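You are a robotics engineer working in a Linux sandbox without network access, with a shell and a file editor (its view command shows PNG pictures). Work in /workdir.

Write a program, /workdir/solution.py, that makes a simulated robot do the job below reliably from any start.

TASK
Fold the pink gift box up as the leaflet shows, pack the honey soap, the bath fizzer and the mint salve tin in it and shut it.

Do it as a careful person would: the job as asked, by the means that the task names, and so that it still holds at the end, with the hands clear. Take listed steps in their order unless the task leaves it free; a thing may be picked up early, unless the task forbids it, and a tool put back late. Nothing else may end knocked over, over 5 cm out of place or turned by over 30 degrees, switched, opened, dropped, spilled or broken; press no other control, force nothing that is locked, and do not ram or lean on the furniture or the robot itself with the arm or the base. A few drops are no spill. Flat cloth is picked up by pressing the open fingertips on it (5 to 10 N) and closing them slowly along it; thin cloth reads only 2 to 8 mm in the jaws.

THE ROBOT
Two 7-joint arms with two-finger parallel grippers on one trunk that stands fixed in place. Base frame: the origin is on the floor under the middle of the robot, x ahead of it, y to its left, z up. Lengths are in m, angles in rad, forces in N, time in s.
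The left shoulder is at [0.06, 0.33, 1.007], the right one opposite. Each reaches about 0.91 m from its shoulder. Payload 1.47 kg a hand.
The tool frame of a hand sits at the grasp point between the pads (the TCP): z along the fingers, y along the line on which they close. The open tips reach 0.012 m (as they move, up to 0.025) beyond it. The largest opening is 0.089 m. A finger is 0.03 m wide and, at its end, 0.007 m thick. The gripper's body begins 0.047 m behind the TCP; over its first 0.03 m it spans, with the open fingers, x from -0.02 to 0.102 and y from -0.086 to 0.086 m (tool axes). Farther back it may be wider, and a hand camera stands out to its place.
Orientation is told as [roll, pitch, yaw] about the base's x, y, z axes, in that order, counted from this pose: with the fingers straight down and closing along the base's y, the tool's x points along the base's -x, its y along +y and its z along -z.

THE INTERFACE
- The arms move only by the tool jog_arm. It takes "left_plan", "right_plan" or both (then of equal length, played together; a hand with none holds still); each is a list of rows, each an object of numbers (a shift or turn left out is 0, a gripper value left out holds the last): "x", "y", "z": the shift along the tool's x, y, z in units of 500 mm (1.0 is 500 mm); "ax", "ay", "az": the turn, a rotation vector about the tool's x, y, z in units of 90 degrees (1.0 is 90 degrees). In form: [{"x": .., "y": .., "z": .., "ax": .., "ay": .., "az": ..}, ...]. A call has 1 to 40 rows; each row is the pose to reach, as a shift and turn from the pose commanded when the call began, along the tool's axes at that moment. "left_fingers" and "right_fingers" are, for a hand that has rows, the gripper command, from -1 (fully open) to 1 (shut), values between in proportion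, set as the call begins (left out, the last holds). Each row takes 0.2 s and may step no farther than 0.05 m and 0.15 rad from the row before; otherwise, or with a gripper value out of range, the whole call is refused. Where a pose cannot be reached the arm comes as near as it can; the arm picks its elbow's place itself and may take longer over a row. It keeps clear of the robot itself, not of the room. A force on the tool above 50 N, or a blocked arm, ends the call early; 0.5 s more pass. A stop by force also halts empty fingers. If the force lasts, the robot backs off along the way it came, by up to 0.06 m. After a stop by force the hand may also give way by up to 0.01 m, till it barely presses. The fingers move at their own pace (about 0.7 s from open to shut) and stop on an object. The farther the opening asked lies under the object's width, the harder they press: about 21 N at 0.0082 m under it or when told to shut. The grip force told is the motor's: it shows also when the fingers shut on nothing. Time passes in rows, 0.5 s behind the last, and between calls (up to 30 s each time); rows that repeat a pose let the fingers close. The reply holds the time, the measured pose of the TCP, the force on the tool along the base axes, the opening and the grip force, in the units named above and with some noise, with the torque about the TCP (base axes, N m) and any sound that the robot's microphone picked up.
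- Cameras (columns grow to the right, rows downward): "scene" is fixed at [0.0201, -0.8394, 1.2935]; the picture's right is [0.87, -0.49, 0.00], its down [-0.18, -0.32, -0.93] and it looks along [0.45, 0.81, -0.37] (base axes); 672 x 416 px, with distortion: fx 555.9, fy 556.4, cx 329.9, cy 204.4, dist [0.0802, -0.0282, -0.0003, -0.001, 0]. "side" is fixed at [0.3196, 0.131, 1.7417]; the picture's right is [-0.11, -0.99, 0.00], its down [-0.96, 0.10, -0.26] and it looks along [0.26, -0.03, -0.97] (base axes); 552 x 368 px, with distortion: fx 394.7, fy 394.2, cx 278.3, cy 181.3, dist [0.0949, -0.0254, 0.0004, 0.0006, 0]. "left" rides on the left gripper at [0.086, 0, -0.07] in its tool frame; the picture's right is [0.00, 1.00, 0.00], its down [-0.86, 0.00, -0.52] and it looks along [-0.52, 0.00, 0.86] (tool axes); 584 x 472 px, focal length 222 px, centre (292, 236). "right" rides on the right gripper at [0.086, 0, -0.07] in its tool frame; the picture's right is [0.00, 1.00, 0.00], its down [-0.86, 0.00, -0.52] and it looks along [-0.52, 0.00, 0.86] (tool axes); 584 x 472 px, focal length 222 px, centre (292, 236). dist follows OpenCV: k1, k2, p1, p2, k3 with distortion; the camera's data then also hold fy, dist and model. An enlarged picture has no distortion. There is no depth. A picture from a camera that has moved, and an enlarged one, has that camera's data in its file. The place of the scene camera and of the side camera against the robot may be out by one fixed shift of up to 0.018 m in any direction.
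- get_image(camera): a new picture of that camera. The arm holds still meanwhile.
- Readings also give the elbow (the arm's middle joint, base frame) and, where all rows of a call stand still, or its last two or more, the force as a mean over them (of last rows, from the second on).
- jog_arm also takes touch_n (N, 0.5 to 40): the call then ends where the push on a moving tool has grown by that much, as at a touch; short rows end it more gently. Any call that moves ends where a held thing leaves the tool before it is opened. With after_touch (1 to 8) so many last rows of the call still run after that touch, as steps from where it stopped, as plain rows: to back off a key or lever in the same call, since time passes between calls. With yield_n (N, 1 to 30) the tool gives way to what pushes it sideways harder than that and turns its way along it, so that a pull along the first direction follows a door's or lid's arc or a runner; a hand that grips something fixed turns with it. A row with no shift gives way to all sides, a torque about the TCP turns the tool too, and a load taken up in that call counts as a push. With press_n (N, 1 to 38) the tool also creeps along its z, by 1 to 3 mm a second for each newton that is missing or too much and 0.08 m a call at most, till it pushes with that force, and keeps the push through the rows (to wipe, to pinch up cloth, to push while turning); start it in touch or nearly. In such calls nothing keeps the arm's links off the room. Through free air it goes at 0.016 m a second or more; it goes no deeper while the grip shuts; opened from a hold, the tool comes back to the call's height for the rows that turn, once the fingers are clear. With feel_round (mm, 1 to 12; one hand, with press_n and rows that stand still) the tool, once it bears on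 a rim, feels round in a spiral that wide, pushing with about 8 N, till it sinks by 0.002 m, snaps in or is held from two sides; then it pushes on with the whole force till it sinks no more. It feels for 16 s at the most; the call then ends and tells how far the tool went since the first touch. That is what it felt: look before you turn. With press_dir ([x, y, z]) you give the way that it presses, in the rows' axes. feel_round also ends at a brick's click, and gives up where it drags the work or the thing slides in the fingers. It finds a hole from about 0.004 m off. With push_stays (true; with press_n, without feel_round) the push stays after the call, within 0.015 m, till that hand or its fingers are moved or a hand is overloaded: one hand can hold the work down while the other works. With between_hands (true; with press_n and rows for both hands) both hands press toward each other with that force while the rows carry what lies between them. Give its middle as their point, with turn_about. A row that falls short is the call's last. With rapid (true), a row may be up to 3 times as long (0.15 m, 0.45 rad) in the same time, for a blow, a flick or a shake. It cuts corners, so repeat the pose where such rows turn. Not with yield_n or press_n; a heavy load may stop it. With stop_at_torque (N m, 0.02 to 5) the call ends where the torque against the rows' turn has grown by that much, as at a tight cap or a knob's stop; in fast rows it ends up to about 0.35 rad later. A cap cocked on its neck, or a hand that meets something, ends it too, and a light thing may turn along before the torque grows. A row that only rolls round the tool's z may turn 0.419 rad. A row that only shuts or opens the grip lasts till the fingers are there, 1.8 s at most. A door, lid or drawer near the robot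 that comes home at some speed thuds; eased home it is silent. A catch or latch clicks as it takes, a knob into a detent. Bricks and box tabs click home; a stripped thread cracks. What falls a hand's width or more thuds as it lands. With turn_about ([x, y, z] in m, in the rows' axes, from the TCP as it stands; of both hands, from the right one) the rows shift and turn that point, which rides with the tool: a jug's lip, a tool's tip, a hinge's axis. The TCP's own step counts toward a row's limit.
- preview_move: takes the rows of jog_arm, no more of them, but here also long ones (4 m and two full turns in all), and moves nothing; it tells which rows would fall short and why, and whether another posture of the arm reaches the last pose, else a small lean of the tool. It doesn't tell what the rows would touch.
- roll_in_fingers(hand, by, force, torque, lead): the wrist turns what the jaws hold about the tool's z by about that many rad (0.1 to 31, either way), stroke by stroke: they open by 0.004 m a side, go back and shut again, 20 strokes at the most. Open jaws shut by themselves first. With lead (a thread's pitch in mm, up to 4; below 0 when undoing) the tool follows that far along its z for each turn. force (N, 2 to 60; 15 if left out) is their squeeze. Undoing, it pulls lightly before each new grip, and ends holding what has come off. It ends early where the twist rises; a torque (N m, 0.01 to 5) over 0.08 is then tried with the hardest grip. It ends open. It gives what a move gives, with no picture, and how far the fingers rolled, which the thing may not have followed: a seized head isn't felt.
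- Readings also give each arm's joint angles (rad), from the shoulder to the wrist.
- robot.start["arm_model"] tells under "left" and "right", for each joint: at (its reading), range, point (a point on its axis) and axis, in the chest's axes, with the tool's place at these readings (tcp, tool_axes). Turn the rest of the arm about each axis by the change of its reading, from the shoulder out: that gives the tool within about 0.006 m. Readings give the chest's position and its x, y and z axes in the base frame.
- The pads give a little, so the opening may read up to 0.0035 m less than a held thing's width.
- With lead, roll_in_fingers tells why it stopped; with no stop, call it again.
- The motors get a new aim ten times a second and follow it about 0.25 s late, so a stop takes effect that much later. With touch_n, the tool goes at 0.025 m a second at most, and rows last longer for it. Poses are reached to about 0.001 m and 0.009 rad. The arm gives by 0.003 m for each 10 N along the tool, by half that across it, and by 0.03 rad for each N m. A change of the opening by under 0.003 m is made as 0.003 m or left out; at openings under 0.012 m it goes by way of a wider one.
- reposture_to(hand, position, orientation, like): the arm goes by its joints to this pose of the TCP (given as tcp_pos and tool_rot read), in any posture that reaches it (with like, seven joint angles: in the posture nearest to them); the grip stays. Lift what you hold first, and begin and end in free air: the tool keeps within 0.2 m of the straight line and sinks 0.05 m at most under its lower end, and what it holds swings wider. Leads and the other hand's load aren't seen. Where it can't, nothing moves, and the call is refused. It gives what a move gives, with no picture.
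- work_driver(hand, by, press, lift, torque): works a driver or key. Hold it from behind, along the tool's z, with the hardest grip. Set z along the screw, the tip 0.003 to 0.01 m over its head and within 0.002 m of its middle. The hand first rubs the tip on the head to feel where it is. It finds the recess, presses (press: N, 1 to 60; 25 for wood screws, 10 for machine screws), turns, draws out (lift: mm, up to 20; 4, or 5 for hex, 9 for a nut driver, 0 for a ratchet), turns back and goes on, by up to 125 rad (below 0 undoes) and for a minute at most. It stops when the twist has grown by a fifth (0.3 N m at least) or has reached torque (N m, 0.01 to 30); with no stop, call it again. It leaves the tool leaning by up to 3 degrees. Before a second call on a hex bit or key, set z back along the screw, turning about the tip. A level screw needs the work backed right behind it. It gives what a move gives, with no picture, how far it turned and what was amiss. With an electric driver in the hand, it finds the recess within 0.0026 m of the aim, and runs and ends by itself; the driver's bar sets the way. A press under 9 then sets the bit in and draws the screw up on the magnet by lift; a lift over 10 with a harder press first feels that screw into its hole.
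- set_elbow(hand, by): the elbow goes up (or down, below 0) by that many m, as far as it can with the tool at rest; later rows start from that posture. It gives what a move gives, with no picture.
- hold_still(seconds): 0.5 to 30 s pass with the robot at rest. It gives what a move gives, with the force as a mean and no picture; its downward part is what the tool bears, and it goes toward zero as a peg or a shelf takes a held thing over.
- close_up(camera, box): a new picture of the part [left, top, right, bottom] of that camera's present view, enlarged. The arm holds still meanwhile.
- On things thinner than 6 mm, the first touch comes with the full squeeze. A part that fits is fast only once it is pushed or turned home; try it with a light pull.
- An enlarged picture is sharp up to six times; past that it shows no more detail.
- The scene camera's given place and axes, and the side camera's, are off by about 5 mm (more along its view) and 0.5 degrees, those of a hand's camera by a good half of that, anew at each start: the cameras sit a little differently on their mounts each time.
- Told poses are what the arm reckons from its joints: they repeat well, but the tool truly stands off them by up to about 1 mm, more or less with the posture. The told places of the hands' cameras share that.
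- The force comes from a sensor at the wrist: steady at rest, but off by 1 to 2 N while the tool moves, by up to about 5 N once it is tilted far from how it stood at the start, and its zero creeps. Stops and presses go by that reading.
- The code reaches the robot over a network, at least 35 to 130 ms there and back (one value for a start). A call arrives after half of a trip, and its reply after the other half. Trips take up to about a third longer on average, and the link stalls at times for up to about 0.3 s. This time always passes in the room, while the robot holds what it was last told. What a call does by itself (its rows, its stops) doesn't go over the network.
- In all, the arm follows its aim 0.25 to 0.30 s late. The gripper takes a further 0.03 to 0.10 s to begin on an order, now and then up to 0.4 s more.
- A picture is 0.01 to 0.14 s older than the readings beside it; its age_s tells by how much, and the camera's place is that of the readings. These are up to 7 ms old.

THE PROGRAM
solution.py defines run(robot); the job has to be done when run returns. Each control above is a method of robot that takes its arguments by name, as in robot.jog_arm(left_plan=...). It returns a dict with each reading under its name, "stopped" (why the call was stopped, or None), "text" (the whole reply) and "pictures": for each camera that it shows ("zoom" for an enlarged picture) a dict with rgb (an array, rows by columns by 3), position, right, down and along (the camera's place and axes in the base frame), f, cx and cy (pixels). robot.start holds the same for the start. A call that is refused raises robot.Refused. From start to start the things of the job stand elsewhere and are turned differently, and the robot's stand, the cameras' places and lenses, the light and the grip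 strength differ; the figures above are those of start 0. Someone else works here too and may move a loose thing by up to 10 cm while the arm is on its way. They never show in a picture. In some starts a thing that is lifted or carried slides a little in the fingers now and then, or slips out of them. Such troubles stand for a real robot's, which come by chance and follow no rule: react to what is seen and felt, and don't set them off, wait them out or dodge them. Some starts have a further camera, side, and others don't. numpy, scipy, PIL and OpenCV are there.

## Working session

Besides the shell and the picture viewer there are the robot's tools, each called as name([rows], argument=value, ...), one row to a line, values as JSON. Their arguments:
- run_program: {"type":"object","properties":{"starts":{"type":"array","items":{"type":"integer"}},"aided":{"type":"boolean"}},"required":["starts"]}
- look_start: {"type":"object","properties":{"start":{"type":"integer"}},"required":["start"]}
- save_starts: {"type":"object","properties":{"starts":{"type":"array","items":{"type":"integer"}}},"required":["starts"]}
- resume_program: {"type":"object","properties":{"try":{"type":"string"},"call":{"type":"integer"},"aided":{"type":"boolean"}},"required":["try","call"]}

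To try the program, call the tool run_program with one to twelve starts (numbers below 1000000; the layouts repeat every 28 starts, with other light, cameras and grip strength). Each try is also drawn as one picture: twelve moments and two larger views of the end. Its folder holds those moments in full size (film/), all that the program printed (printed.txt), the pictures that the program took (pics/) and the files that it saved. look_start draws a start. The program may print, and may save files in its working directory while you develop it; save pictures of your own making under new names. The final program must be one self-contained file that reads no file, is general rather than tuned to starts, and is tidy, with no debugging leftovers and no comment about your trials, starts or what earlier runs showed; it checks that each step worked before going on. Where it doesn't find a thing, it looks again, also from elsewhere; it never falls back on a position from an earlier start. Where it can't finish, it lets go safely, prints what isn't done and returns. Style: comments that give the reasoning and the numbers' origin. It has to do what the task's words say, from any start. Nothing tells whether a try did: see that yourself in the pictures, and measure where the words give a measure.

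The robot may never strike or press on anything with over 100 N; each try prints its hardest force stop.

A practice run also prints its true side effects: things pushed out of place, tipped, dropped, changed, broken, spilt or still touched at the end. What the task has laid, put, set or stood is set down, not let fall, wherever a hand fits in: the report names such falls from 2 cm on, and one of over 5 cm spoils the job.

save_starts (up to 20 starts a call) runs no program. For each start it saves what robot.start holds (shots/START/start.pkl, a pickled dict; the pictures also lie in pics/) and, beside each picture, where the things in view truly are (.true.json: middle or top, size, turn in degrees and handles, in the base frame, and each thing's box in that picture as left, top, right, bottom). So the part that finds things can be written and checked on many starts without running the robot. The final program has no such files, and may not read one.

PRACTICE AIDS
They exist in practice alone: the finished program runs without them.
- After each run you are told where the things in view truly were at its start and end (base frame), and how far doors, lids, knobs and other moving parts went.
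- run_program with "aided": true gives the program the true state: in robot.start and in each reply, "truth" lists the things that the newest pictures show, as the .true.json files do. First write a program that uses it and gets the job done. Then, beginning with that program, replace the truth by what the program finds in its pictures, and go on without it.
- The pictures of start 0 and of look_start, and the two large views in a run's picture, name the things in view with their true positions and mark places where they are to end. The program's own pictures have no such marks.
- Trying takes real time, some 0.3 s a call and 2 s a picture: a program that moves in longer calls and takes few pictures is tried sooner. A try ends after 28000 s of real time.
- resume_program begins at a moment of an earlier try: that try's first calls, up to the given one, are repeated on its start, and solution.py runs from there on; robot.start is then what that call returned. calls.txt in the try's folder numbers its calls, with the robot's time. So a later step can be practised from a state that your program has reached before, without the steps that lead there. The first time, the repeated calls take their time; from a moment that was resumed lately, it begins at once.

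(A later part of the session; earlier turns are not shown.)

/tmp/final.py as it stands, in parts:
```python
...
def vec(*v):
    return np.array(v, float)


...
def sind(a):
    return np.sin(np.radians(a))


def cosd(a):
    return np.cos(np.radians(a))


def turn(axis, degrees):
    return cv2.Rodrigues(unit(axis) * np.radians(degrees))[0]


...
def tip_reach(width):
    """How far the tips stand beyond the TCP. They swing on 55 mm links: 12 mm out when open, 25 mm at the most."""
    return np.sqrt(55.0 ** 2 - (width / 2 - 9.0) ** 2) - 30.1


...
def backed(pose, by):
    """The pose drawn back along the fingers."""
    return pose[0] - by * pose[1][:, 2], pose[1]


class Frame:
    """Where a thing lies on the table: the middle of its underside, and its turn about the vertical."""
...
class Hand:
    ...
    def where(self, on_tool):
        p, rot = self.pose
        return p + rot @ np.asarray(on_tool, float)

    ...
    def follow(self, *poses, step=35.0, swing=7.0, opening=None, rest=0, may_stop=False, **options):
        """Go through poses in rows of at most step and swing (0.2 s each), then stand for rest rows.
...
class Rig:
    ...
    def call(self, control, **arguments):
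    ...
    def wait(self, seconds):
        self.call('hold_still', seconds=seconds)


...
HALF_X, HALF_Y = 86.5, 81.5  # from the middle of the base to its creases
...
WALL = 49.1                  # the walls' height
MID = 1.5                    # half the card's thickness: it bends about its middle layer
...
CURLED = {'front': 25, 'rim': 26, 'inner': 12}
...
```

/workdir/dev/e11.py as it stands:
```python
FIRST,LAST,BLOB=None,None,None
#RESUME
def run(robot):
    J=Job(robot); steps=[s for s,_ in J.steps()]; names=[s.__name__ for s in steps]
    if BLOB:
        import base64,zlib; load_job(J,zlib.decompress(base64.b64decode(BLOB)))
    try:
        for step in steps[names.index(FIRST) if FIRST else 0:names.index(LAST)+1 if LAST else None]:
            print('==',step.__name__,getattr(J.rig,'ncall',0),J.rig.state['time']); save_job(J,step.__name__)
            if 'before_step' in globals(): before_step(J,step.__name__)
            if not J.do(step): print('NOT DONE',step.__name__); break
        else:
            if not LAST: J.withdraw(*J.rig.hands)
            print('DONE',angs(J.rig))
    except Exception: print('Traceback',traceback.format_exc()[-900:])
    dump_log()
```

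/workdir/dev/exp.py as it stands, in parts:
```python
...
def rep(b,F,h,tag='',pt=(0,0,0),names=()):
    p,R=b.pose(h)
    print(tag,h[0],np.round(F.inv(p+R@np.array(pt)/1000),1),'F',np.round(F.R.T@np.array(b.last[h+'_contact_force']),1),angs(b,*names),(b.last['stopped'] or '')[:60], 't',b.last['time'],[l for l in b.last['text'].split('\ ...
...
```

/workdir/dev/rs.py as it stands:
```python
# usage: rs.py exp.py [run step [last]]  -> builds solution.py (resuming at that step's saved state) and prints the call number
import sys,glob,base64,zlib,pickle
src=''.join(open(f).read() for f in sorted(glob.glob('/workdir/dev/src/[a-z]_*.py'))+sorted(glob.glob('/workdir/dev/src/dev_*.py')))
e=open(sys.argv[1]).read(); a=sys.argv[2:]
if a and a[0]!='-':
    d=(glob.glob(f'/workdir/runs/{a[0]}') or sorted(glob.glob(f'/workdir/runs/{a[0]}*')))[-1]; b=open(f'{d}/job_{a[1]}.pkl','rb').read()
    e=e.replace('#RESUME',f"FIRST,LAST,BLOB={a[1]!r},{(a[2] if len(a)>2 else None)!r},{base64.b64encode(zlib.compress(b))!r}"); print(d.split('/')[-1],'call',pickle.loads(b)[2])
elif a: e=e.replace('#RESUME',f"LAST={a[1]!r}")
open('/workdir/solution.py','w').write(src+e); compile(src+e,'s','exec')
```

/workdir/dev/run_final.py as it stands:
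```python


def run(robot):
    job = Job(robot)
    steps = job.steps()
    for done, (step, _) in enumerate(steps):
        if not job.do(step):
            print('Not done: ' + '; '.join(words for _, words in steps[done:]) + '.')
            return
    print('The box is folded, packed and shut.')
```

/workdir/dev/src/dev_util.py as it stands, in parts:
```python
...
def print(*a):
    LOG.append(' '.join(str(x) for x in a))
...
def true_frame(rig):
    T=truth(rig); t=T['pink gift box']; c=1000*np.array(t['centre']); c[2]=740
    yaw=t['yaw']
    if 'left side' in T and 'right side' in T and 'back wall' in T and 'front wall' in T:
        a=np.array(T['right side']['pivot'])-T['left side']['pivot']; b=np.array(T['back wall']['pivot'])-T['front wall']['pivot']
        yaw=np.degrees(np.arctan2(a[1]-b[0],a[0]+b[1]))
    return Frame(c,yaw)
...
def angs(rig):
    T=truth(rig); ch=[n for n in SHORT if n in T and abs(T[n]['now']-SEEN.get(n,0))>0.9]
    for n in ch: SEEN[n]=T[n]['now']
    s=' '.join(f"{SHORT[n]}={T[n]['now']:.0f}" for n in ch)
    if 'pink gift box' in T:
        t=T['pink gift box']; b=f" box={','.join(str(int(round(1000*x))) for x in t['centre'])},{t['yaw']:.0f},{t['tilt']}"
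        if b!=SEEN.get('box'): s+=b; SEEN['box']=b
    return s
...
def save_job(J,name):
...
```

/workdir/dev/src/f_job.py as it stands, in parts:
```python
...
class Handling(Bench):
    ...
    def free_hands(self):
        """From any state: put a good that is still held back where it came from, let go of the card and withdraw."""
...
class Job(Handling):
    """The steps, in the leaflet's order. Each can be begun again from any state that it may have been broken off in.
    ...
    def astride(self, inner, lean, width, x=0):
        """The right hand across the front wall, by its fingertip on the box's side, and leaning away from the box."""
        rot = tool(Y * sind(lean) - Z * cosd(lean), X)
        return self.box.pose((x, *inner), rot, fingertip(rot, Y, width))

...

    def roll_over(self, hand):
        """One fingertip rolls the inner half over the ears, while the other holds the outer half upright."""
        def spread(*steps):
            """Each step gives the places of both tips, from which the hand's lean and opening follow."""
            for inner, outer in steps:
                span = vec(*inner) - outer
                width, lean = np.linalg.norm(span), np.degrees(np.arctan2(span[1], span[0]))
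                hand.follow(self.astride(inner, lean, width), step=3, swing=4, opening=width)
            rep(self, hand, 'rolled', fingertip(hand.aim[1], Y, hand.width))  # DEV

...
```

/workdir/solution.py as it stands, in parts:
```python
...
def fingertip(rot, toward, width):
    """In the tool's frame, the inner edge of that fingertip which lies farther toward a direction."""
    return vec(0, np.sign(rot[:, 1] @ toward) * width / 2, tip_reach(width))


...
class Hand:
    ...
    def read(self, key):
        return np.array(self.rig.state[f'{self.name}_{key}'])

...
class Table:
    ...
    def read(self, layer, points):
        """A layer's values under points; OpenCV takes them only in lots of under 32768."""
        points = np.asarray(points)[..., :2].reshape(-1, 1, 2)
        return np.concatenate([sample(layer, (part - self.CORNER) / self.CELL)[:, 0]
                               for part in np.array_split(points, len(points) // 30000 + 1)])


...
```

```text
truly, at the start (base frame, m): pink gift box middle [0.597, 0.195, 0.741], turned -35.0 degrees; honey soap middle [0.513, -0.072, 0.75], turned 137.0 degrees; pink gift box inside top [0.598, 0.196, 0.743], turned -35.0 degrees; bath fizzer middle [0.418, -0.231, 0.75], turned 62.0 degrees; mint salve tin middle [0.662, -0.069, 0.749], turned -36.0 degrees; pink gift box left front ear middle [0.444, 0.171, 0.741], turned to -0.0 degrees (shut 90.0, open 0.0); pink gift box left side middle [0.506, 0.259, 0.741], turned to 0.0 degrees (shut 90.0, open 0.0); pink gift box left back ear middle [0.567, 0.345, 0.741], turned to 0.0 degrees (shut 90.0, open 0.0); pink gift box front wall middle [0.535, 0.108, 0.741], turned to -0.0 degrees (shut 90.0, open 0.0); pink gift box wall top middle [0.519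, 0.085, 0.741], turned to -0.0 degrees (shut 90.0, open 0.0); pink gift box inner wall middle [0.504, 0.063, 0.741], turned to 0.0 degrees (shut 90.0, open 0.0); pink gift box back wall middle [0.658, 0.282, 0.741], turned to -0.0 degrees (shut 90.0, open 0.0); pink gift box left lid wing middle [0.636, 0.425, 0.741], turned to 0.0 degrees (shut 90.0, open 0.0); pink gift box right front ear middle [0.625, 0.043, 0.741], turned to -0.0 degrees (shut 90.0, open 0.0); pink gift box right side middle [0.688, 0.131, 0.741], turned to 0.0 degrees (shut 90.0, open 0.0); pink gift box lid middle [0.717, 0.364, 0.741], turned to 0.0 degrees (shut 90.0, open 0.0)
truly, at the end (base frame, m): pink gift box middle [0.515, 0.103, 0.741], turned 0.0 degrees; honey soap middle [0.479, 0.099, 0.753], turned -90.0 degrees; pink gift box inside top [0.515, 0.105, 0.743], turned 0.0 degrees; bath fizzer middle [0.549, 0.076, 0.753], turned 122.0 degrees; mint salve tin middle [0.549, 0.134, 0.753], turned 40.0 degrees; pink gift box left back ear middle [0.456, 0.181, 0.766], turned to 89.4 degrees (shut 90.0, open 0.0); pink gift box back wall middle [0.515, 0.185, 0.766], turned to 87.7 degrees (shut 90.0, open 0.0); pink gift box right back ear middle [0.574, 0.182, 0.766], turned to 89.4 degrees (shut 90.0, open 0.0); pink gift box lid middle [0.515, 0.11, 0.79], turned to 92.7 degrees (shut 90.0, open 0.0); pink gift box left lid wing middle [0.432, 0.106, 0.771], turned to 88.0 degrees (shut 90.0, open 0.0); pink gift box left side middle [0.428, 0.103, 0.766], turned to 89.3 degrees (shut 90.0, open 0.0); pink gift box right lid wing middle [0.598, 0.107, 0.771], turned to 87.8 degrees (shut 90.0, open 0.0); pink gift box wall top middle [0.515, 0.024, 0.791], turned to 89.9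 degrees (shut 90.0, open 0.0); pink gift box right side middle [0.602, 0.103, 0.766], turned to 89.3 degrees (shut 90.0, open 0.0); pink gift box left front ear middle [0.458, 0.024, 0.766], turned to 89.6 degrees (shut 90.0, open 0.0); pink gift box front wall middle [0.515, 0.021, 0.766], turned to 89.4 degrees (shut 90.0, open 0.0)
truly, parts that move: pink gift box left front ear turns from 90 (shut) to 0 (open) degrees: -0 at the start, -23.2 to 146.5 on the way, 89.6 at the end; pink gift box left side turns from 90 (shut) to 0 (open) degrees: 0 at the start, 0 to 146.1 on the way, 89.3 at the end; pink gift box left back ear turns from 90 (shut) to 0 (open) degrees: 0 at the start, -23.5 to 146.6 on the way, 89.4 at the end; pink gift box front wall turns from 90 (shut) to 0 (open) degrees: -0 at the start, -0 to 90.6 on the way, 89.4 at the end; pink gift box wall top turns from 90 (shut) to 0 (open) degrees: -0 at the start, -0 to 98.3 on the way, 89.9 at the end; pink gift box inner wall turns from 90 (shut) to 0 (open) degrees: 0 at the start, 0 to 110.1 on the way, 89.3 at the end; pink gift box back wall turns from 90 (shut) to 0 (open) degrees: -0 at the start, -1.8 to 90.5 on the way, 87.7 at the end; pink gift box left lid wing turns from 90 (shut) to 0 (open) degrees: 0 at the start, 0 to 147.9 on the way, 88 at the end
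Trouble: the right hand was stopped (stopped in row 4 (right hand): the held thing left the tool; the commanded pose is now the measured one). Letting go.
The box is folded, packed and shut.
```

```bash
cd /workdir
sed -n 1,3p runs/061_start1125/calls.txt | cut -c1-200; grep -n "hold_still" runs/061_start1125/calls.txt | cut -c1-100 | head -24; for d in runs/05[0-3]*; do echo -n "$(basename $d) "; grep -E " (free|rolled|squeezed) " $d/log.txt | grep -E "WT=|IW=" | sed -E 's/^[0-9]+ //; s/ box=.*//; s/ r [-0-9,]+ F[-0-9,]+ w[0-9.]+//' | head -4 | tr '\n' '|'; echo; done
```

```text
1 5.6 s reposture_to
2 11.4 s reposture_to
3 11.4 s get_image
99:99 171.9 s hold_still
112:112 212.3 s hold_still
145:145 264.0 s hold_still
154:154 298.8 s hold_still
173:173 344.1 s hold_still
185:185 376.1 s hold_still
221:221 432.8 s hold_still
226:226 453.6 s hold_still
237:237 482.1 s hold_still
246:246 497.1 s hold_still
289:289 581.1 s hold_still
296:296 594.7 s hold_still
342:342 681.2 s hold_still
349:349 694.8 s hold_still
391:391 772.5 s hold_still
399:399 786.6 s hold_still
442:442 866.3 s hold_still
451:451 881.9 s hold_still
492:492 962.2 s hold_still
501:501 977.8 s hold_still
050_start0 free FW=22 WT=30 IW=8|rolled RFE=92 LFE=93 FW=91 WT=73 IW=15 |rolled RS=90 LS=90 RFE=90 LFE=90 WT=98 IW=58 |squeezed WT=71 IW=109|
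050_start1 free FW=24 WT=18 IW=19 |rolled RFE=90 LFE=90 FW=89 WT=61 IW=38|rolled RS=90 LS=90 WT=97 IW=60 |squeezed FW=90 WT=71 IW=109 |
050_start12 free FW=23 WT=24 IW=14 |rolled RFE=90 LFE=91 FW=90 WT=69 IW=26 |rolled RS=90 LS=90 WT=98 IW=57 |squeezed LS=89 LFE=90 WT=71 IW=110|
050_start13 
051_start13 free FW=24 WT=28 IW=6 |rolled RFE=90 LFE=91 FW=90 WT=65 IW=13 |rolled RS=90 LS=90 LFE=90 WT=98 IW=57|squeezed WT=71 IW=109|
051_start22 
051_start6 free FW=22 WT=28 IW=10|rolled RFE=90 LFE=90 FW=90 WT=70 IW=18|rolled RS=90 LS=90 FW=90 WT=98 IW=59|squeezed WT=71 IW=109 |
052_start10 free FW=25 WT=20 IW=14 |rolled RFE=90 LFE=90 FW=90 WT=59 IW=28|rolled RS=90 LS=90 WT=98 IW=58 |squeezed WT=71 IW=109|
052_start11 free FW=24 WT=29 IW=6 |rolled RFE=92 LFE=93 FW=91 WT=68 IW=13 |rolled RS=90 LS=90 RFE=90 LFE=90 FW=89 WT=97 IW=60 |squeezed FW=90 WT=71 IW=109|
052_start2 free FW=24 WT=35 IW=0 |rolled RFE=92 LFE=92 FW=90 WT=73 IW=6 |rolled RS=90 LS=90 RFE=90 LFE=90 WT=98 IW=58 |squeezed WT=71 IW=109|
052_start22 free FW=24 WT=30 IW=6 |rolled RFE=92 LFE=92 FW=90 WT=70 IW=12 |rolled RS=90 LS=90 RFE=90 LFE=90 WT=98 IW=58 |squeezed WT=71 IW=109|
052_start26 free FW=22 WT=28 IW=9 |rolled RFE=92 LFE=92 FW=91 WT=69 IW=16 |rolled RS=90 LS=90 RFE=90 LFE=90 WT=98 IW=59 |squeezed WT=71 IW=109|
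052_start3 free FW=31 WT=10 IW=13 |rolled RFE=93 LFE=90 FW=90 WT=71 IW=26|rolled RS=90 LS=90 RFE=90 LFE=90 FW=89 WT=96 IW=58 |squeezed FW=90 WT=72 IW=108 |
052_start4 free FW=24 WT=26 IW=10 |rolled RFE=92 LFE=92 FW=91 WT=62 IW=18 |rolled RS=90 LS=90 RFE=91 LFE=91 WT=98 IW=57|squeezed RFE=90 LFE=90 WT=71 IW=109|
052_start5 free FW=25 WT=30 IW=5|rolled RFE=93 LFE=93 FW=91 WT=74 IW=12 |rolled RS=90 LS=90 RFE=90 LFE=90 WT=98 IW=57 |squeezed WT=71 IW=109|
052_start7 free FW=24 WT=28 IW=9|rolled RFE=93 LFE=93 FW=91 WT=73 IW=18 |rolled RS=90 LS=90 RFE=90 LFE=90 WT=97 IW=60 |squeezed RS=89 WT=70 IW=110 |
052_start9 
053_start14 free FW=27 WT=20 IW=10 |rolled RFE=90 LFE=90 FW=90 WT=56 IW=21 |rolled RS=90 LS=90 FW=89 WT=97 IW=59 |squeezed WT=71 IW=109 |
053_start15 free FW=24 WT=31 IW=5|rolled RFE=93 LFE=93 FW=91 WT=73 IW=12 |rolled RS=90 LS=90 RFE=91 LFE=91 WT=98 IW=54 |squeezed RFE=90 LFE=90 FW=89 WT=76 IW=94|
053_start16 free FW=22 WT=37 IW=0 |rolled RS=88 LS=88 RFE=93 LFE=93 FW=91 WT=79 IW=6 |rolled RS=90 LS=90 RFE=90 LFE=90 WT=98 IW=57 |squeezed WT=71 IW=110|
053_start17 free FW=26 WT=24 IW=8 |rolled RS=88 LS=89 RFE=93 LFE=90 FW=90 WT=75 IW=17|rolled RS=90 LS=90 RFE=90 WT=98 IW=58 |squeezed WT=70 IW=110|
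053_start18 free FW=22 WT=33 IW=6 |rolled RFE=91 LFE=92 FW=90 WT=75 IW=11|rolled RS=90 LS=90 RFE=90 LFE=90 WT=98 IW=59|squeezed WT=71 IW=109|
053_start19 free FW=23 WT=26 IW=11 |rolled RFE=92 LFE=90 FW=90 WT=65 IW=20 |rolled RS=90 LS=90 RFE=90 WT=98 IW=57|squeezed LFE=90 WT=71 IW=109|
053_start20 free FW=26 WT=22 IW=9 |rolled RFE=90 LFE=90 FW=90 WT=69 IW=19 |rolled RS=90 LS=90 WT=98 IW=56|squeezed WT=71 IW=109|
053_start21 free FW=25 WT=23 IW=12 |rolled RFE=90 LFE=90 FW=90 WT=64 IW=24|rolled RS=90 LS=90 FW=90 WT=97 IW=60|squeezed RS=89 WT=72 IW=108 |
053_start23 free RFE=87 LFE=87 FW=32 WT=10 IW=11 |rolled RFE=92 LFE=91 FW=90 WT=72 IW=22 |rolled RS=90 LS=90 RFE=90 LFE=90 WT=98 IW=58|squeezed WT=71 IW=109|
053_start24 free FW=24 WT=28 IW=6 |rolled RS=89 RFE=90 LFE=90 FW=90 WT=76 IW=13 |rolled RS=90 LS=90 WT=98 IW=59|squeezed RFE=90 WT=71 IW=109|
053_start25 free FW=26 WT=24 IW=7 |rolled RFE=92 LFE=93 FW=91 WT=67 IW=16|rolled RS=90 LS=90 RFE=90 LFE=90 WT=97 IW=58|squeezed WT=71 IW=109|
053_start9 free FW=23 WT=27 IW=10 |rolled LS=88 RFE=90 LFE=90 FW=90 WT=73 IW=18 |rolled RS=90 LS=90 WT=98 IW=59|squeezed WT=72 IW=108|
```

View /workdir/runs/061_start1125/film.png

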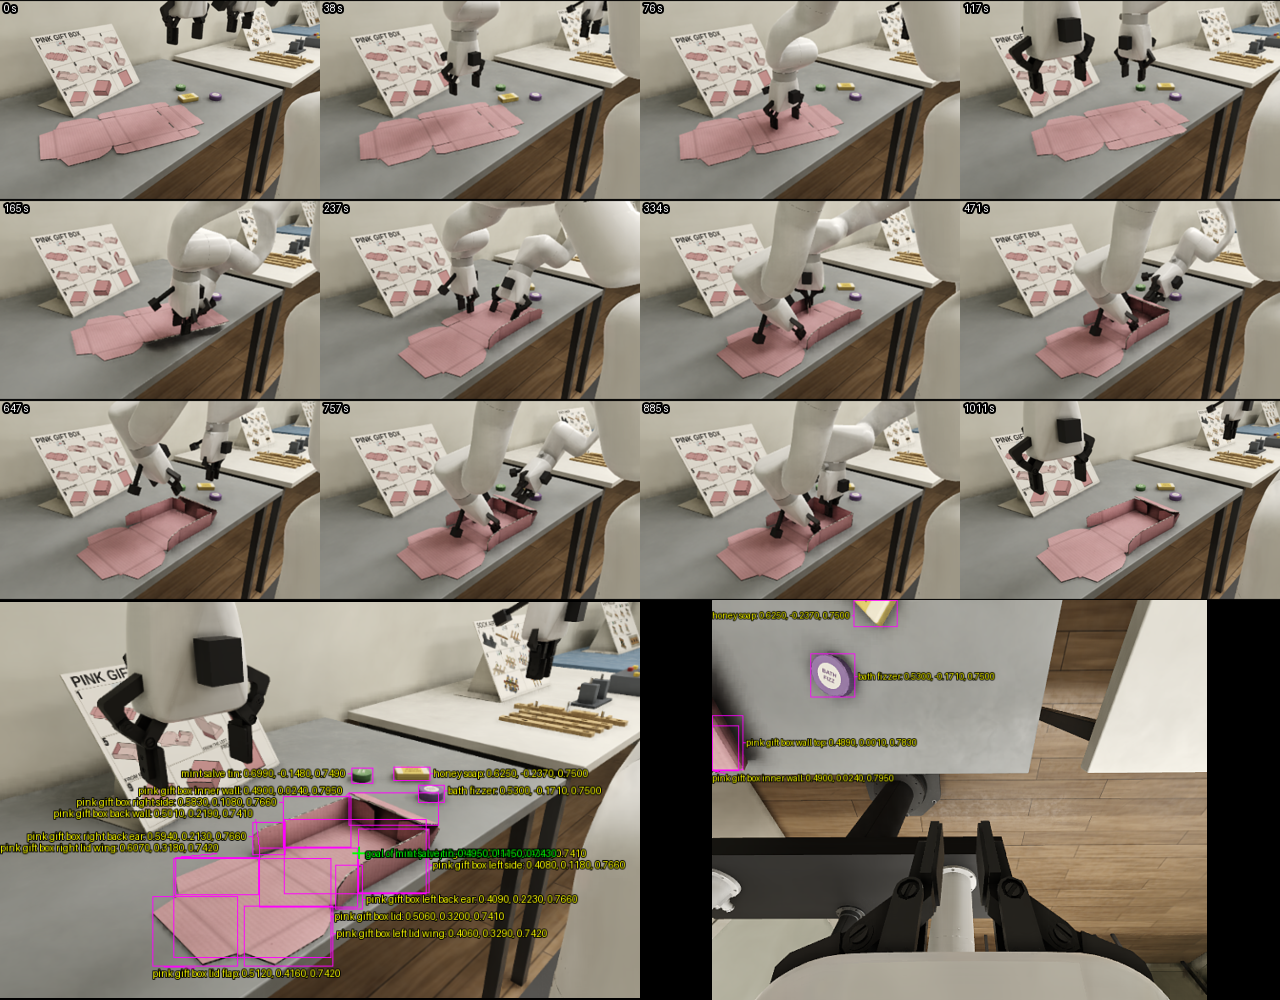

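```bash
cd /workdir && python3 - <<'EOF'
p='dev/src/f_job.py'; s=open(p).read()
a="""            rep(self, hand, 'rolled', fingertip(hand.aim[1], Y, hand.width))  # DEV"""
assert a in s
s=s.replace(a,"    "+a)
open(p,'w').write(s)
e=open('dev/e11.py').read()
e+='''
_do=Job.do
def do_once(self,step):
    if step.__name__!='front_wall': return _do(self,step)
    try: step(); return True
    except Trouble as t: print('TROUBLE',t); self.free_hands(); save_job(self,'failed'); return False
Job.do=do_once
_ro=Job.roll_over
def ro(self,hand): save_job(self,'roll'); _ro(self,hand)
Job.roll_over=ro
'''
open('dev/e14.py','w').write(e)
EOF
python3 dev/rs.py dev/e14.py - front_wall; tail -c 900 solution.py
```

```text
b64decode(BLOB)))
    try:
        for step in steps[names.index(FIRST) if FIRST else 0:names.index(LAST)+1 if LAST else None]:
            print('==',step.__name__,getattr(J.rig,'ncall',0),J.rig.state['time']); save_job(J,step.__name__)
            if 'before_step' in globals(): before_step(J,step.__name__)
            if not J.do(step): print('NOT DONE',step.__name__); break
        else:
            if not LAST: J.withdraw(*J.rig.hands)
            print('DONE',angs(J.rig))
    except Exception: print('Traceback',traceback.format_exc()[-900:])
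    dump_log()

_do=Job.do
def do_once(self,step):
    if step.__name__!='front_wall': return _do(self,step)
    try: step(); return True
    except Trouble as t: print('TROUBLE',t); self.free_hands(); save_job(self,'failed'); return False
Job.do=do_once
_ro=Job.roll_over
def ro(self,hand): save_job(self,'roll'); _ro(self,hand)
Job.roll_over=ro
```

run_program(starts=[1125,1120], aided=true)

```text
start 1125: the program ran to its end; ended at 523 s after 262 calls; force stops 0; side effects: none; picture: runs/062_start1125/film.png
truly, at the start (base frame, m): pink gift box middle [0.58, 0.18, 0.741], turned -21.0 degrees; honey soap middle [0.601, -0.079, 0.75], turned 67.0 degrees; pink gift box inside top [0.581, 0.181, 0.743], turned -21.0 degrees; bath fizzer middle [0.53, -0.171, 0.75], turned -113.0 degrees; mint salve tin middle [0.699, -0.148, 0.749], turned 121.0 degrees; pink gift box left front ear middle [0.438, 0.118, 0.741], turned to -0.0 degrees (shut 90.0, open 0.0); pink gift box left side middle [0.476, 0.219, 0.741], turned to 0.0 degrees (shut 90.0, open 0.0); pink gift box front wall middle [0.543, 0.08, 0.741], turned to -0.0 degrees (shut 90.0, open 0.0); pink gift box wall top middle [0.533, 0.054, 0.741], turned to -0.0 degrees (shut 90.0, open 0.0); pink gift box inner wall middle [0.523, 0.028, 0.741], turned to 0.0 degrees (shut 90.0, open 0.0); pink gift box left back ear middle [0.513, 0.318, 0.741], turned to 0.0 degrees (shut 90.0, open 0.0); pink gift box back wall middle [0.617, 0.279, 0.741], turned to -0.0 degrees (shut 90.0, open 0.0); pink gift box right front ear middle [0.646, 0.04, 0.741], turned to -0.0 degrees (shut 90.0, open 0.0); pink gift box right side middle [0.684, 0.141, 0.741], turned to 0.0 degrees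 (shut 90.0, open 0.0); pink gift box left lid wing middle [0.559, 0.412, 0.741], turned to 0.0 degrees (shut 90.0, open 0.0); pink gift box right back ear middle [0.721, 0.24, 0.741], turned to 0.0 degrees (shut 90.0, open 0.0)
truly, at the end (base frame, m): pink gift box middle [0.513, 0.107, 0.741], turned -1.0 degrees; honey soap middle [0.625, -0.237, 0.75], turned 45.0 degrees; pink gift box inside top [0.513, 0.109, 0.743], turned -1.0 degrees; bath fizzer middle [0.53, -0.171, 0.75], turned -113.0 degrees; mint salve tin middle [0.699, -0.148, 0.749], turned 121.0 degrees; pink gift box wall top middle [0.512, 0.029, 0.791], turned to 88.5 degrees (shut 90.0, open 0.0); pink gift box inner wall middle [0.512, 0.033, 0.767], turned to 90.6 degrees (shut 90.0, open 0.0); pink gift box front wall middle [0.512, 0.025, 0.766], turned to 89.4 degrees (shut 90.0, open 0.0); pink gift box right front ear middle [0.569, 0.028, 0.766], turned to 89.6 degrees (shut 90.0, open 0.0); pink gift box left front ear middle [0.454, 0.03, 0.766], turned to 89.6 degrees (shut 90.0, open 0.0); pink gift box right side middle [0.6, 0.105, 0.766], turned to 89.7 degrees (shut 90.0, open 0.0); pink gift box left side middle [0.427, 0.109, 0.766], turned to 89.5 degrees (shut 90.0, open 0.0); pink gift box lid middle [0.518, 0.315, 0.742], turned to -0.0 degrees (shut 90.0, open 0.0); pink gift box right back ear middle [0.608, 0.21, 0.766], turned to -11.2 degrees (shut 90.0, open 0.0); pink gift box left back ear middle [0.424, 0.215, 0.766], turned to -10.7 degrees (shut 90.0, open 0.0); pink gift box back wall middle [0.516, 0.214, 0.742], turned to 0.0 degrees (shut 90.0, open 0.0)
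truly, parts that move: pink gift box left front ear turns from 90 (shut) to 0 (open) degrees: -0 at the start, -24 to 147 on the way, 89.6 at the end; pink gift box left side turns from 90 (shut) to 0 (open) degrees: 0 at the start, 0 to 146.4 on the way, 89.5 at the end; pink gift box front wall turns from 90 (shut) to 0 (open) degrees: -0 at the start, -0 to 90.6 on the way, 89.4 at the end; pink gift box wall top turns from 90 (shut) to 0 (open) degrees: -0 at the start, -0 to 97.8 on the way, 88.5 at the end; pink gift box inner wall turns from 90 (shut) to 0 (open) degrees: 0 at the start, 0 to 109.2 on the way, 90.6 at the end; pink gift box left back ear turns from 90 (shut) to 0 (open) degrees: 0 at the start, -24.4 to 0 on the way, -10.7 at the end; pink gift box back wall turns from 90 (shut) to 0 (open) degrees: -0 at the start, -0.1 to 0.2 on the way, 0 at the end; pink gift box right front ear turns from 90 (shut) to 0 (open) degrees: -0 at the start, -24.7 to 145.7 on the way, 89.6 at the end
DONE FW=89 box=513,107,741,-1,0

start 1120: the program ran to its end; ended at 562 s after 280 calls; force stops 0; side effects: none; picture: runs/062_start1120/film.png
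truly, at the start (base frame, m): pink gift box middle [0.675, 0.37, 0.741], turned 177.0 degrees; honey soap middle [0.608, -0.168, 0.75], turned -153.0 degrees; pink gift box inside top [0.675, 0.368, 0.743], turned 177.0 degrees; bath fizzer middle [0.828, 0.033, 0.75], turned 133.0 degrees; mint salve tin middle [0.492, 0.053, 0.749], turned -79.0 degrees; pink gift box right back ear middle [0.559, 0.27, 0.741], turned to 0.0 degrees (shut 90.0, open 0.0); pink gift box right lid wing middle [0.564, 0.165, 0.741], turned to 0.0 degrees (shut 90.0, open 0.0); pink gift box right side middle [0.564, 0.375, 0.741], turned to 0.0 degrees (shut 90.0, open 0.0); pink gift box lid flap middle [0.66, 0.066, 0.741], turned to 0.0 degrees (shut 90.0, open 0.0); pink gift box back wall middle [0.67, 0.264, 0.741], turned to -0.0 degrees (shut 90.0, open 0.0); pink gift box lid middle [0.665, 0.163, 0.741], turned to 0.0 degrees (shut 90.0, open 0.0); pink gift box right front ear middle [0.569, 0.483, 0.741], turned to -0.0 degrees (shut 90.0, open 0.0); pink gift box front wall middle [0.68, 0.476, 0.741], turned to -0.0 degrees (shut 90.0, open 0.0); pink gift box left lid wing middle [0.765, 0.154, 0.741], turned to 0.0 degrees (shut 90.0, open 0.0)
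truly, at the end (base frame, m): pink gift box middle [0.515, 0.103, 0.741], turned -1.0 degrees; honey soap middle [0.716, -0.222, 0.75], turned -135.0 degrees; pink gift box inside top [0.515, 0.104, 0.743], turned -1.0 degrees; bath fizzer middle [0.828, 0.033, 0.75], turned 133.0 degrees; mint salve tin middle [0.509, -0.278, 0.75], turned -64.0 degrees; pink gift box wall top middle [0.514, 0.024, 0.791], turned to 87.4 degrees (shut 90.0, open 0.0); pink gift box inner wall middle [0.514, 0.028, 0.767], turned to 91.7 degrees (shut 90.0, open 0.0); pink gift box front wall middle [0.514, 0.021, 0.766], turned to 89.4 degrees (shut 90.0, open 0.0); pink gift box right front ear middle [0.571, 0.024, 0.766], turned to 89.6 degrees (shut 90.0, open 0.0); pink gift box left front ear middle [0.456, 0.025, 0.766], turned to 89.6 degrees (shut 90.0, open 0.0); pink gift box right side middle [0.601, 0.102, 0.766], turned to 89.8 degrees (shut 90.0, open 0.0); pink gift box left side middle [0.428, 0.104, 0.766], turned to 89.8 degrees (shut 90.0, open 0.0); pink gift box lid middle [0.516, 0.31, 0.742], turned to -0.0 degrees (shut 90.0, open 0.0); pink gift box right back ear middle [0.607, 0.207, 0.766], turned to -10.9 degrees (shut 90.0, open 0.0); pink gift box left back ear middle [0.424, 0.209, 0.766], turned to -10.6 degrees (shut 90.0, open 0.0); pink gift box back wall middle [0.515, 0.209, 0.742], turned to 0.0 degrees (shut 90.0, open 0.0)
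truly, parts that move: pink gift box right back ear turns from 90 (shut) to 0 (open) degrees: 0 at the start, -24.7 to 0.3 on the way, -10.9 at the end; pink gift box right lid wing turns from 90 (shut) to 0 (open) degrees: 0 at the start, 0 to 0.3 on the way, 0.3 at the end; pink gift box right side turns from 90 (shut) to 0 (open) degrees: 0 at the start, 0 to 146.5 on the way, 89.8 at the end; pink gift box lid flap turns from 90 (shut) to 0 (open) degrees: 0 at the start, 0 to 0 on the way, 0 at the end; pink gift box back wall turns from 90 (shut) to 0 (open) degrees: -0 at the start, -0.2 to 0.3 on the way, 0 at the end; pink gift box lid turns from 90 (shut) to 0 (open) degrees: 0 at the start, 0 to 0.1 on the way, -0 at the end; pink gift box right front ear turns from 90 (shut) to 0 (open) degrees: -0 at the start, -24.3 to 145.9 on the way, 89.6 at the end; pink gift box front wall turns from 90 (shut) to 0 (open) degrees: -0 at the start, -0 to 90.6 on the way, 89.4 at the end
DONE FW=89 box=515,103,741,-1,0
```

```bash
cd /workdir && python3 dev/final.py >/dev/null; sed -n '/== front_wall/,$p' runs/062_start1125/log.txt | cut -c1-120; sed -n 196,258p runs/061_start1125/calls.txt | awk '{printf "%s:%s:%s ",$1,$2,substr($4,1,4)}'; echo; cat dev/offv.py | head -30
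```

```text
== front_wall 189 382.6
197 hold l 1,46,20 F-2,-1,36 w89.7  box=517,106,741,-1,0 
199 see27 r 149 0.95 err -1.0,-2.0,0.1 
207 in r 1,-180,1 F-3,-13,5 w42.6  box=517,107,741,-1,0 
218 lifted r 2,-161,39 F-1,-10,7 w42.2 WT=23 IW=26 box=518,109,741,-1,0 
221 set r 0,-172,29 F0,-0,3 w39.9 WT=4 IW=7 
223 arc r 1,-61,100 F1,-2,2 w40.3 FW=50 WT=55 IW=29 
225 free r 1,-173,135 F0,1,1 w39.9 FW=22 WT=26 IW=12 
226 see28 r 139 0.87 err -1.1,-1.9,0.1 
229 rolled r 1,-93,75 F1,-1,2 w36.9 FW=52 WT=50 IW=22 
230 rolled r 1,-77,69 F0,-1,6 w32.3 RFE=88 FW=73 WT=47 IW=20 
231 rolled r 1,-71,66 F0,-1,6 w28.5 RFE=89 LFE=89 FW=83 WT=45 
232 rolled r 1,-67,62 F0,0,8 w30.4 FW=89 WT=48 
ALARM stopped in row 2 (right hand): the held thing left the tool;
234 rolled r 1,-65,54 F0,-1,9 w30.4 RFE=91 LFE=91 FW=90 WT=65 IW=22 
235 rolled r 1,-64,51 F1,-0,10 w30.8 RS=89 LS=89 WT=78 
237 rolled r 0,-56,50 F1,-0,3 w35.0 WT=80 IW=19 
238 rolled r 0,-37,44 F-1,0,3 w46.7 IW=22 box=519,109,741,-1,0 
239 rolled r 0,-38,31 F1,0,3 w44.1 WT=93 IW=26 
ALARM stopped in row 4 (right hand): the held thing left the tool;
241 rolled r 0,-44,21 F3,4,2 w37.6 RS=90 LS=90 RFE=90 WT=98 IW=37 
ALARM stopped in row 2 (right hand): the held thing left the tool;
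243 rolled r 0,-51,18 F-0,1,5 w30.4 IW=48 box=519,108,741,-1,0 
ALARM stopped in row 2 (right hand): the held thing left the tool;
245 rolled r 1,-57,14 F0,2,4 w25.1 IW=58 
251 squeezed r -1,-75,14 F2,10,4 w9.5 LFE=90 WT=71 IW=109 box=518,106,741,-1,0 
252 clicks 2 r -1,-75,13 F-10,0,29 w9.5 FW=90 WT=80 IW=100 
258 clicks 2 r -0,-76,52 F-7,-4,18 w0.0 FW=91 WT=88 IW=91 
ALARM stopped in row 1 (left hand): the held thing left the tool; 
DONE FW=89 box=513,107,741,-1,0
196:394.5:jog_ 197:396.9:jog_ 198:398.4:jog_ 199:399.8:jog_ 200:400.8:jog_ 201:400.9:get_ 202:402.2:jog_ 203:403.8:jog_ 204:405.0:jog_ 205:406.6:jog_ 206:408.4:jog_ 207:409.8:jog_ 208:411.0:jog_ 209:412.3:jog_ 210:413.7:jog_ 211:415.1:jog_ 212:416.6:jog_ 213:418.0:jog_ 214:419.4:jog_ 215:420.8:jog_ 216:422.5:jog_ 217:424.1:jog_ 218:425.8:jog_ 219:427.4:jog_ 220:429.2:jog_ 221:432.8:hold 222:434.7:jog_ 223:437.8:jog_ 224:446.4:jog_ 225:448.1:jog_ 226:453.6:hold 227:457.0:jog_ 228:457.1:get_ 229:460.2:jog_ 230:464.2:jog_ 231:466.6:jog_ 232:468.6:jog_ 233:469.9:jog_ 234:470.9:jog_ 235:471.9:jog_ 236:473.5:jog_ 237:482.1:hold 238:483.5:jog_ 239:485.6:jog_ 240:487.0:jog_ 241:488.3:jog_ 242:489.1:jog_ 243:490.7:jog_ 244:491.6:jog_ 245:492.6:jog_ 246:497.1:hold 247:499.6:jog_ 248:500.5:jog_ 249:502.5:jog_ 250:503.9:jog_ 251:506.3:jog_ 252:507.1:jog_ 253:509.2:jog_ 254:510.4:jog_ 255:511.8:jog_ 256:512.6:jog_ 257:515.1:jog_ 258:516.1:jog_ 
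exec(open('/workdir/dev/off.py').read())
import time
class FakeRobot:
    def __init__(s,st): s.start=st
def views_of(files,rig=None):
    out=[]
    for f in files:
        tag,h,pic,st=pickle.load(open(f,'rb'))
        if rig is None: rig=Rig(FakeRobot(st))
        rig.state=dict(st); v=View(getattr(rig,h),pic); v.rgb=pic['rgb']; v.tag=tag; v.state=dict(st); out.append(v)
    return rig,out
def overlay(v,box,ang,scale=1):
    im=cv2.resize(cv2.cvtColor(v.rgb,cv2.COLOR_RGB2BGR),None,fx=scale,fy=scale); m=cv2.resize(np.uint8(~v.clear),None,fx=scale,fy=scale)>0
    im[m]=(im[m]*.5+np.array([90,30,0])).astype(np.uint8)
    i,n,p=v.outline(box,ang)
    if len(i):
        d=v.pink_ends(p,n,3)
        for q,e in zip(p,d): cv2.circle(im,(int((q[0]+.5)*scale),int((q[1]+.5)*scale)),1,(0,160,0) if abs(e)<1.2 else (0,0,255) if np.isnan(e) else (0,200,255),-1)
    return im
def sheet(ims,cols,w=None):
    if w: ims=[cv2.resize(i,(w,int(w*i.shape[0]/i.shape[1])),interpolation=cv2.INTER_AREA) for i in ims]
    while len(ims)%cols: ims.append(np.zeros_like(ims[0]))
    cv2.imwrite('/workdir/dev/t.png',np.vstack([np.hstack(ims[i:i+cols]) for i in range(0,len(ims),cols)]))
def err(a,b): return np.r_[a.origin-b.origin,(a.yaw-b.yaw+180)%360-180]
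```

```bash
cd /workdir && cat > dev/e15.py <<'EOF'
OFF=(0,0,0)
#RESUME
def run(robot):
    J=Job(robot); rig=J.rig; h=J.right
    rig.call('get_image',camera='scene'); t=true_frame(rig)
    p,rot=h.pose; yaw=np.degrees(np.arctan2(rot[1,0],rot[0,0])); tip=h.where(fingertip(rot,-Y,40))
    own=Frame(tip-turn(Z,yaw)@vec(0,-190.6,110),yaw)
    print('own-true',own.origin-t.origin,yaw-t.yaw,angs(rig))
    J.box=Frame(own.origin+vec(0,2,0)+OFF,yaw); J.angles=dict(CURLED)
    try: J.roll_over(h)
    except Exception: print('Traceback',traceback.format_exc()[-500:])
    open('log.txt','w').write('\n'.join(LOG)+'\n')
EOF
python3 dev/rs.py dev/e15.py
```

```text
(no output)
```

resume_program(try="061_start1125", call=228, aided=true)

```text
start 1125: the program ran to its end; ended at 513 s after 30 calls; force stops 0; side effects: gift box is still touched; picture: runs/063_start1125/film.png
truly, at the start (base frame, m): pink gift box middle [0.58, 0.18, 0.741], turned -21.0 degrees; honey soap middle [0.601, -0.079, 0.75], turned 67.0 degrees; pink gift box inside top [0.581, 0.181, 0.743], turned -21.0 degrees; bath fizzer middle [0.53, -0.171, 0.75], turned -113.0 degrees; mint salve tin middle [0.699, -0.148, 0.749], turned 121.0 degrees; pink gift box left front ear middle [0.438, 0.118, 0.741], turned to -0.0 degrees (shut 90.0, open 0.0); pink gift box left side middle [0.476, 0.219, 0.741], turned to 0.0 degrees (shut 90.0, open 0.0); pink gift box front wall middle [0.543, 0.08, 0.741], turned to -0.0 degrees (shut 90.0, open 0.0); pink gift box wall top middle [0.533, 0.054, 0.741], turned to -0.0 degrees (shut 90.0, open 0.0); pink gift box inner wall middle [0.523, 0.028, 0.741], turned to 0.0 degrees (shut 90.0, open 0.0); pink gift box left back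 ear middle [0.513, 0.318, 0.741], turned to 0.0 degrees (shut 90.0, open 0.0); pink gift box back wall middle [0.617, 0.279, 0.741], turned to -0.0 degrees (shut 90.0, open 0.0); pink gift box right front ear middle [0.646, 0.04, 0.741], turned to -0.0 degrees (shut 90.0, open 0.0); pink gift box right side middle [0.684, 0.141, 0.741], turned to 0.0 degrees (shut 90.0, open 0.0); pink gift box left lid wing middle [0.559, 0.412, 0.741], turned to 0.0 degrees (shut 90.0, open 0.0); pink gift box right back ear middle [0.721, 0.24, 0.741], turned to 0.0 degrees (shut 90.0, open 0.0)
truly, at the end (base frame, m): pink gift box middle [0.518, 0.107, 0.741], turned -1.0 degrees; honey soap middle [0.625, -0.237, 0.75], turned 45.0 degrees; pink gift box inside top [0.518, 0.109, 0.743], turned -1.0 degrees; bath fizzer middle [0.53, -0.171, 0.75], turned -113.0 degrees; mint salve tin middle [0.699, -0.148, 0.749], turned 121.0 degrees; pink gift box back wall middle [0.52, 0.213, 0.742], turned to 0.0 degrees (shut 90.0, open 0.0); pink gift box inner wall middle [0.516, 0.016, 0.796], turned to 73.1 degrees (shut 90.0, open 0.0); pink gift box wall top middle [0.516, -0.006, 0.783], turned to 32.1 degrees (shut 90.0, open 0.0); pink gift box left side middle [0.43, 0.109, 0.766], turned to 87.1 degrees (shut 90.0, open 0.0); pink gift box right side middle [0.605, 0.105, 0.766], turned to 87.7 degrees (shut 90.0, open 0.0); pink gift box front wall middle [0.516, 0.01, 0.761], turned to 51.1 degrees (shut 90.0, open 0.0); pink gift box left back ear middle [0.428, 0.214, 0.766], turned to -9.9 degrees (shut 90.0, open 0.0); pink gift box right back ear middle [0.613, 0.21, 0.766], turned to -11.6 degrees (shut 90.0, open 0.0); pink gift box left front ear middle [0.458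, 0.029, 0.767], turned to 87.3 degrees (shut 90.0, open 0.0); pink gift box right front ear middle [0.575, 0.026, 0.767], turned to 86.7 degrees (shut 90.0, open 0.0); pink gift box lid middle [0.523, 0.314, 0.742], turned to -0.0 degrees (shut 90.0, open 0.0)
truly, parts that move: pink gift box left front ear turns from 90 (shut) to 0 (open) degrees: -0 at the start, -22.6 to 146.7 on the way, 87.3 at the end; pink gift box left side turns from 90 (shut) to 0 (open) degrees: 0 at the start, 0 to 146 on the way, 87.1 at the end; pink gift box front wall turns from 90 (shut) to 0 (open) degrees: -0 at the start, -0 to 90.6 on the way, 51.1 at the end; pink gift box wall top turns from 90 (shut) to 0 (open) degrees: -0 at the start, -0 to 60 on the way, 32.1 at the end; pink gift box inner wall turns from 90 (shut) to 0 (open) degrees: 0 at the start, 0 to 123.9 on the way, 73.1 at the end; pink gift box left back ear turns from 90 (shut) to 0 (open) degrees: 0 at the start, -23 to 0 on the way, -9.9 at the end; pink gift box back wall turns from 90 (shut) to 0 (open) degrees: -0 at the start, -0 to 0.1 on the way, 0 at the end; pink gift box right front ear turns from 90 (shut) to 0 (open) degrees: -0 at the start, -25.4 to 145.7 on the way, 86.7 at the end
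```

```bash
cd /workdir && cut -c1-110 runs/063_start1125/log.txt | grep -v ALARM
```

```text
own-true [-1.9 -4.5  0.1] -0.09954617148916411 RS=88 LS=87 RFE=87 LFE=87 RBE=-12 LBE=-10 FW=24 WT=13 IW=23 box
4 rolled r 0,-93,74 F0,-1,2 w36.9 FW=56 WT=26 IW=42 
5 rolled r 1,-77,69 F-0,-2,6 w31.5 RFE=88 FW=70 WT=27 IW=45 
6 rolled r 1,-72,65 F0,-2,7 w28.1 RFE=89 LFE=89 FW=83 WT=25 IW=40 
7 rolled r 1,-67,62 F-0,-0,11 w28.5 FW=88 WT=27 IW=43 
8 rolled r 1,-65,59 F-1,-0,15 w29.6 WT=32 IW=50 
9 rolled r 2,-64,57 F-1,-1,14 w33.1 FW=88 WT=35 IW=61 
11 rolled r 1,-58,54 F1,-1,5 w34.6 RFE=90 LFE=90 FW=90 WT=36 IW=63 
12 rolled r -0,-37,48 F0,0,3 w47.5 IW=67 
13 rolled r -0,-37,32 F0,1,3 w44.8 WT=39 IW=84 
15 rolled r -1,-46,21 F0,1,3 w37.2 LFE=89 FW=88 WT=38 IW=103 
16 rolled r 0,-51,17 F0,2,3 w31.2 IW=112 
17 rolled r -0,-58,12 F1,2,3 w23.2 FW=90 WT=37 IW=123 
22 squeezed r -0,-72,8 F2,7,1 w9.1 WT=58 box=518,107,741,-1,0 
23 clicks 0 r -0,-72,8 F-12,-4,29 w9.1 WT=60 IW=120 
29 clicks 0 r -0,-76,51 F-5,-3,18 w0.0 RS=90 LS=90 LFE=92 FW=51 WT=35 IW=88 
```

```bash
cd /workdir
python3 - <<'EOF'
p='dev/src/f_job.py'; s=open(p).read()
a='''    def roll_over(self, hand):
'''
new='''    def break_rim(self, hand):
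        def on_rim(lean, depth, x=0):
            spot = vec(-HALF_Y, MID + WALL) + 9 * vec(cosd(lean), sind(lean))
            return backed(self.astride(spot, lean, 0, x), -depth)

        hand.follow(self.astride((-180, 110), 50, 0), opening=0)
        hand.follow(*[self.astride(p, 50, 0) for p in ((-180, 30), (-108, 30), (-87, 37), (-87, 50))], on_rim(50, -4),
                    step=8)
        rep(self, hand, 'up', (0, 0, tip_reach(0)))  # DEV
        depth, x = 4, 0
        for lean in (50, 45, 40, 30, 20, 12, 12):
            hand.follow(on_rim(lean, depth, x), step=3, swing=3, rest=2)
            rep(self, hand, f'rim {lean} {depth:.0f} {x:.0f}', (0, 0, tip_reach(0)))  # DEV
            depth += np.clip((30 + hand.force @ hand.aim[1][:, 2]) / 2.5, -5, 5)
            x += hand.force @ self.box.rot[:, 0] / 2.5
        self.rig.wait(4)
        rep(self, hand, 'held', (0, 0, tip_reach(0)))  # DEV
        hand.follow(on_rim(12, -5), *[self.astride(p, 12, 0) for p in ((-125, 58), (-170, 110))], step=8)
        rep(self, hand, 'free', (0, 0, tip_reach(0)))  # DEV

'''
s=s.replace(a,new+a); open(p,'w').write(s)
e=open('dev/e15.py').read().replace("try: J.roll_over(h)","try: J.break_rim(h); t2=true_frame(rig); J.box=Frame(J.box.origin+t2.origin-t.origin,J.box.yaw+t2.yaw-t.yaw); J.roll_over(h)")
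open('dev/e15.py','w').write(e)
EOF
python3 dev/rs.py dev/e15.py
```

```text
(no output)
```

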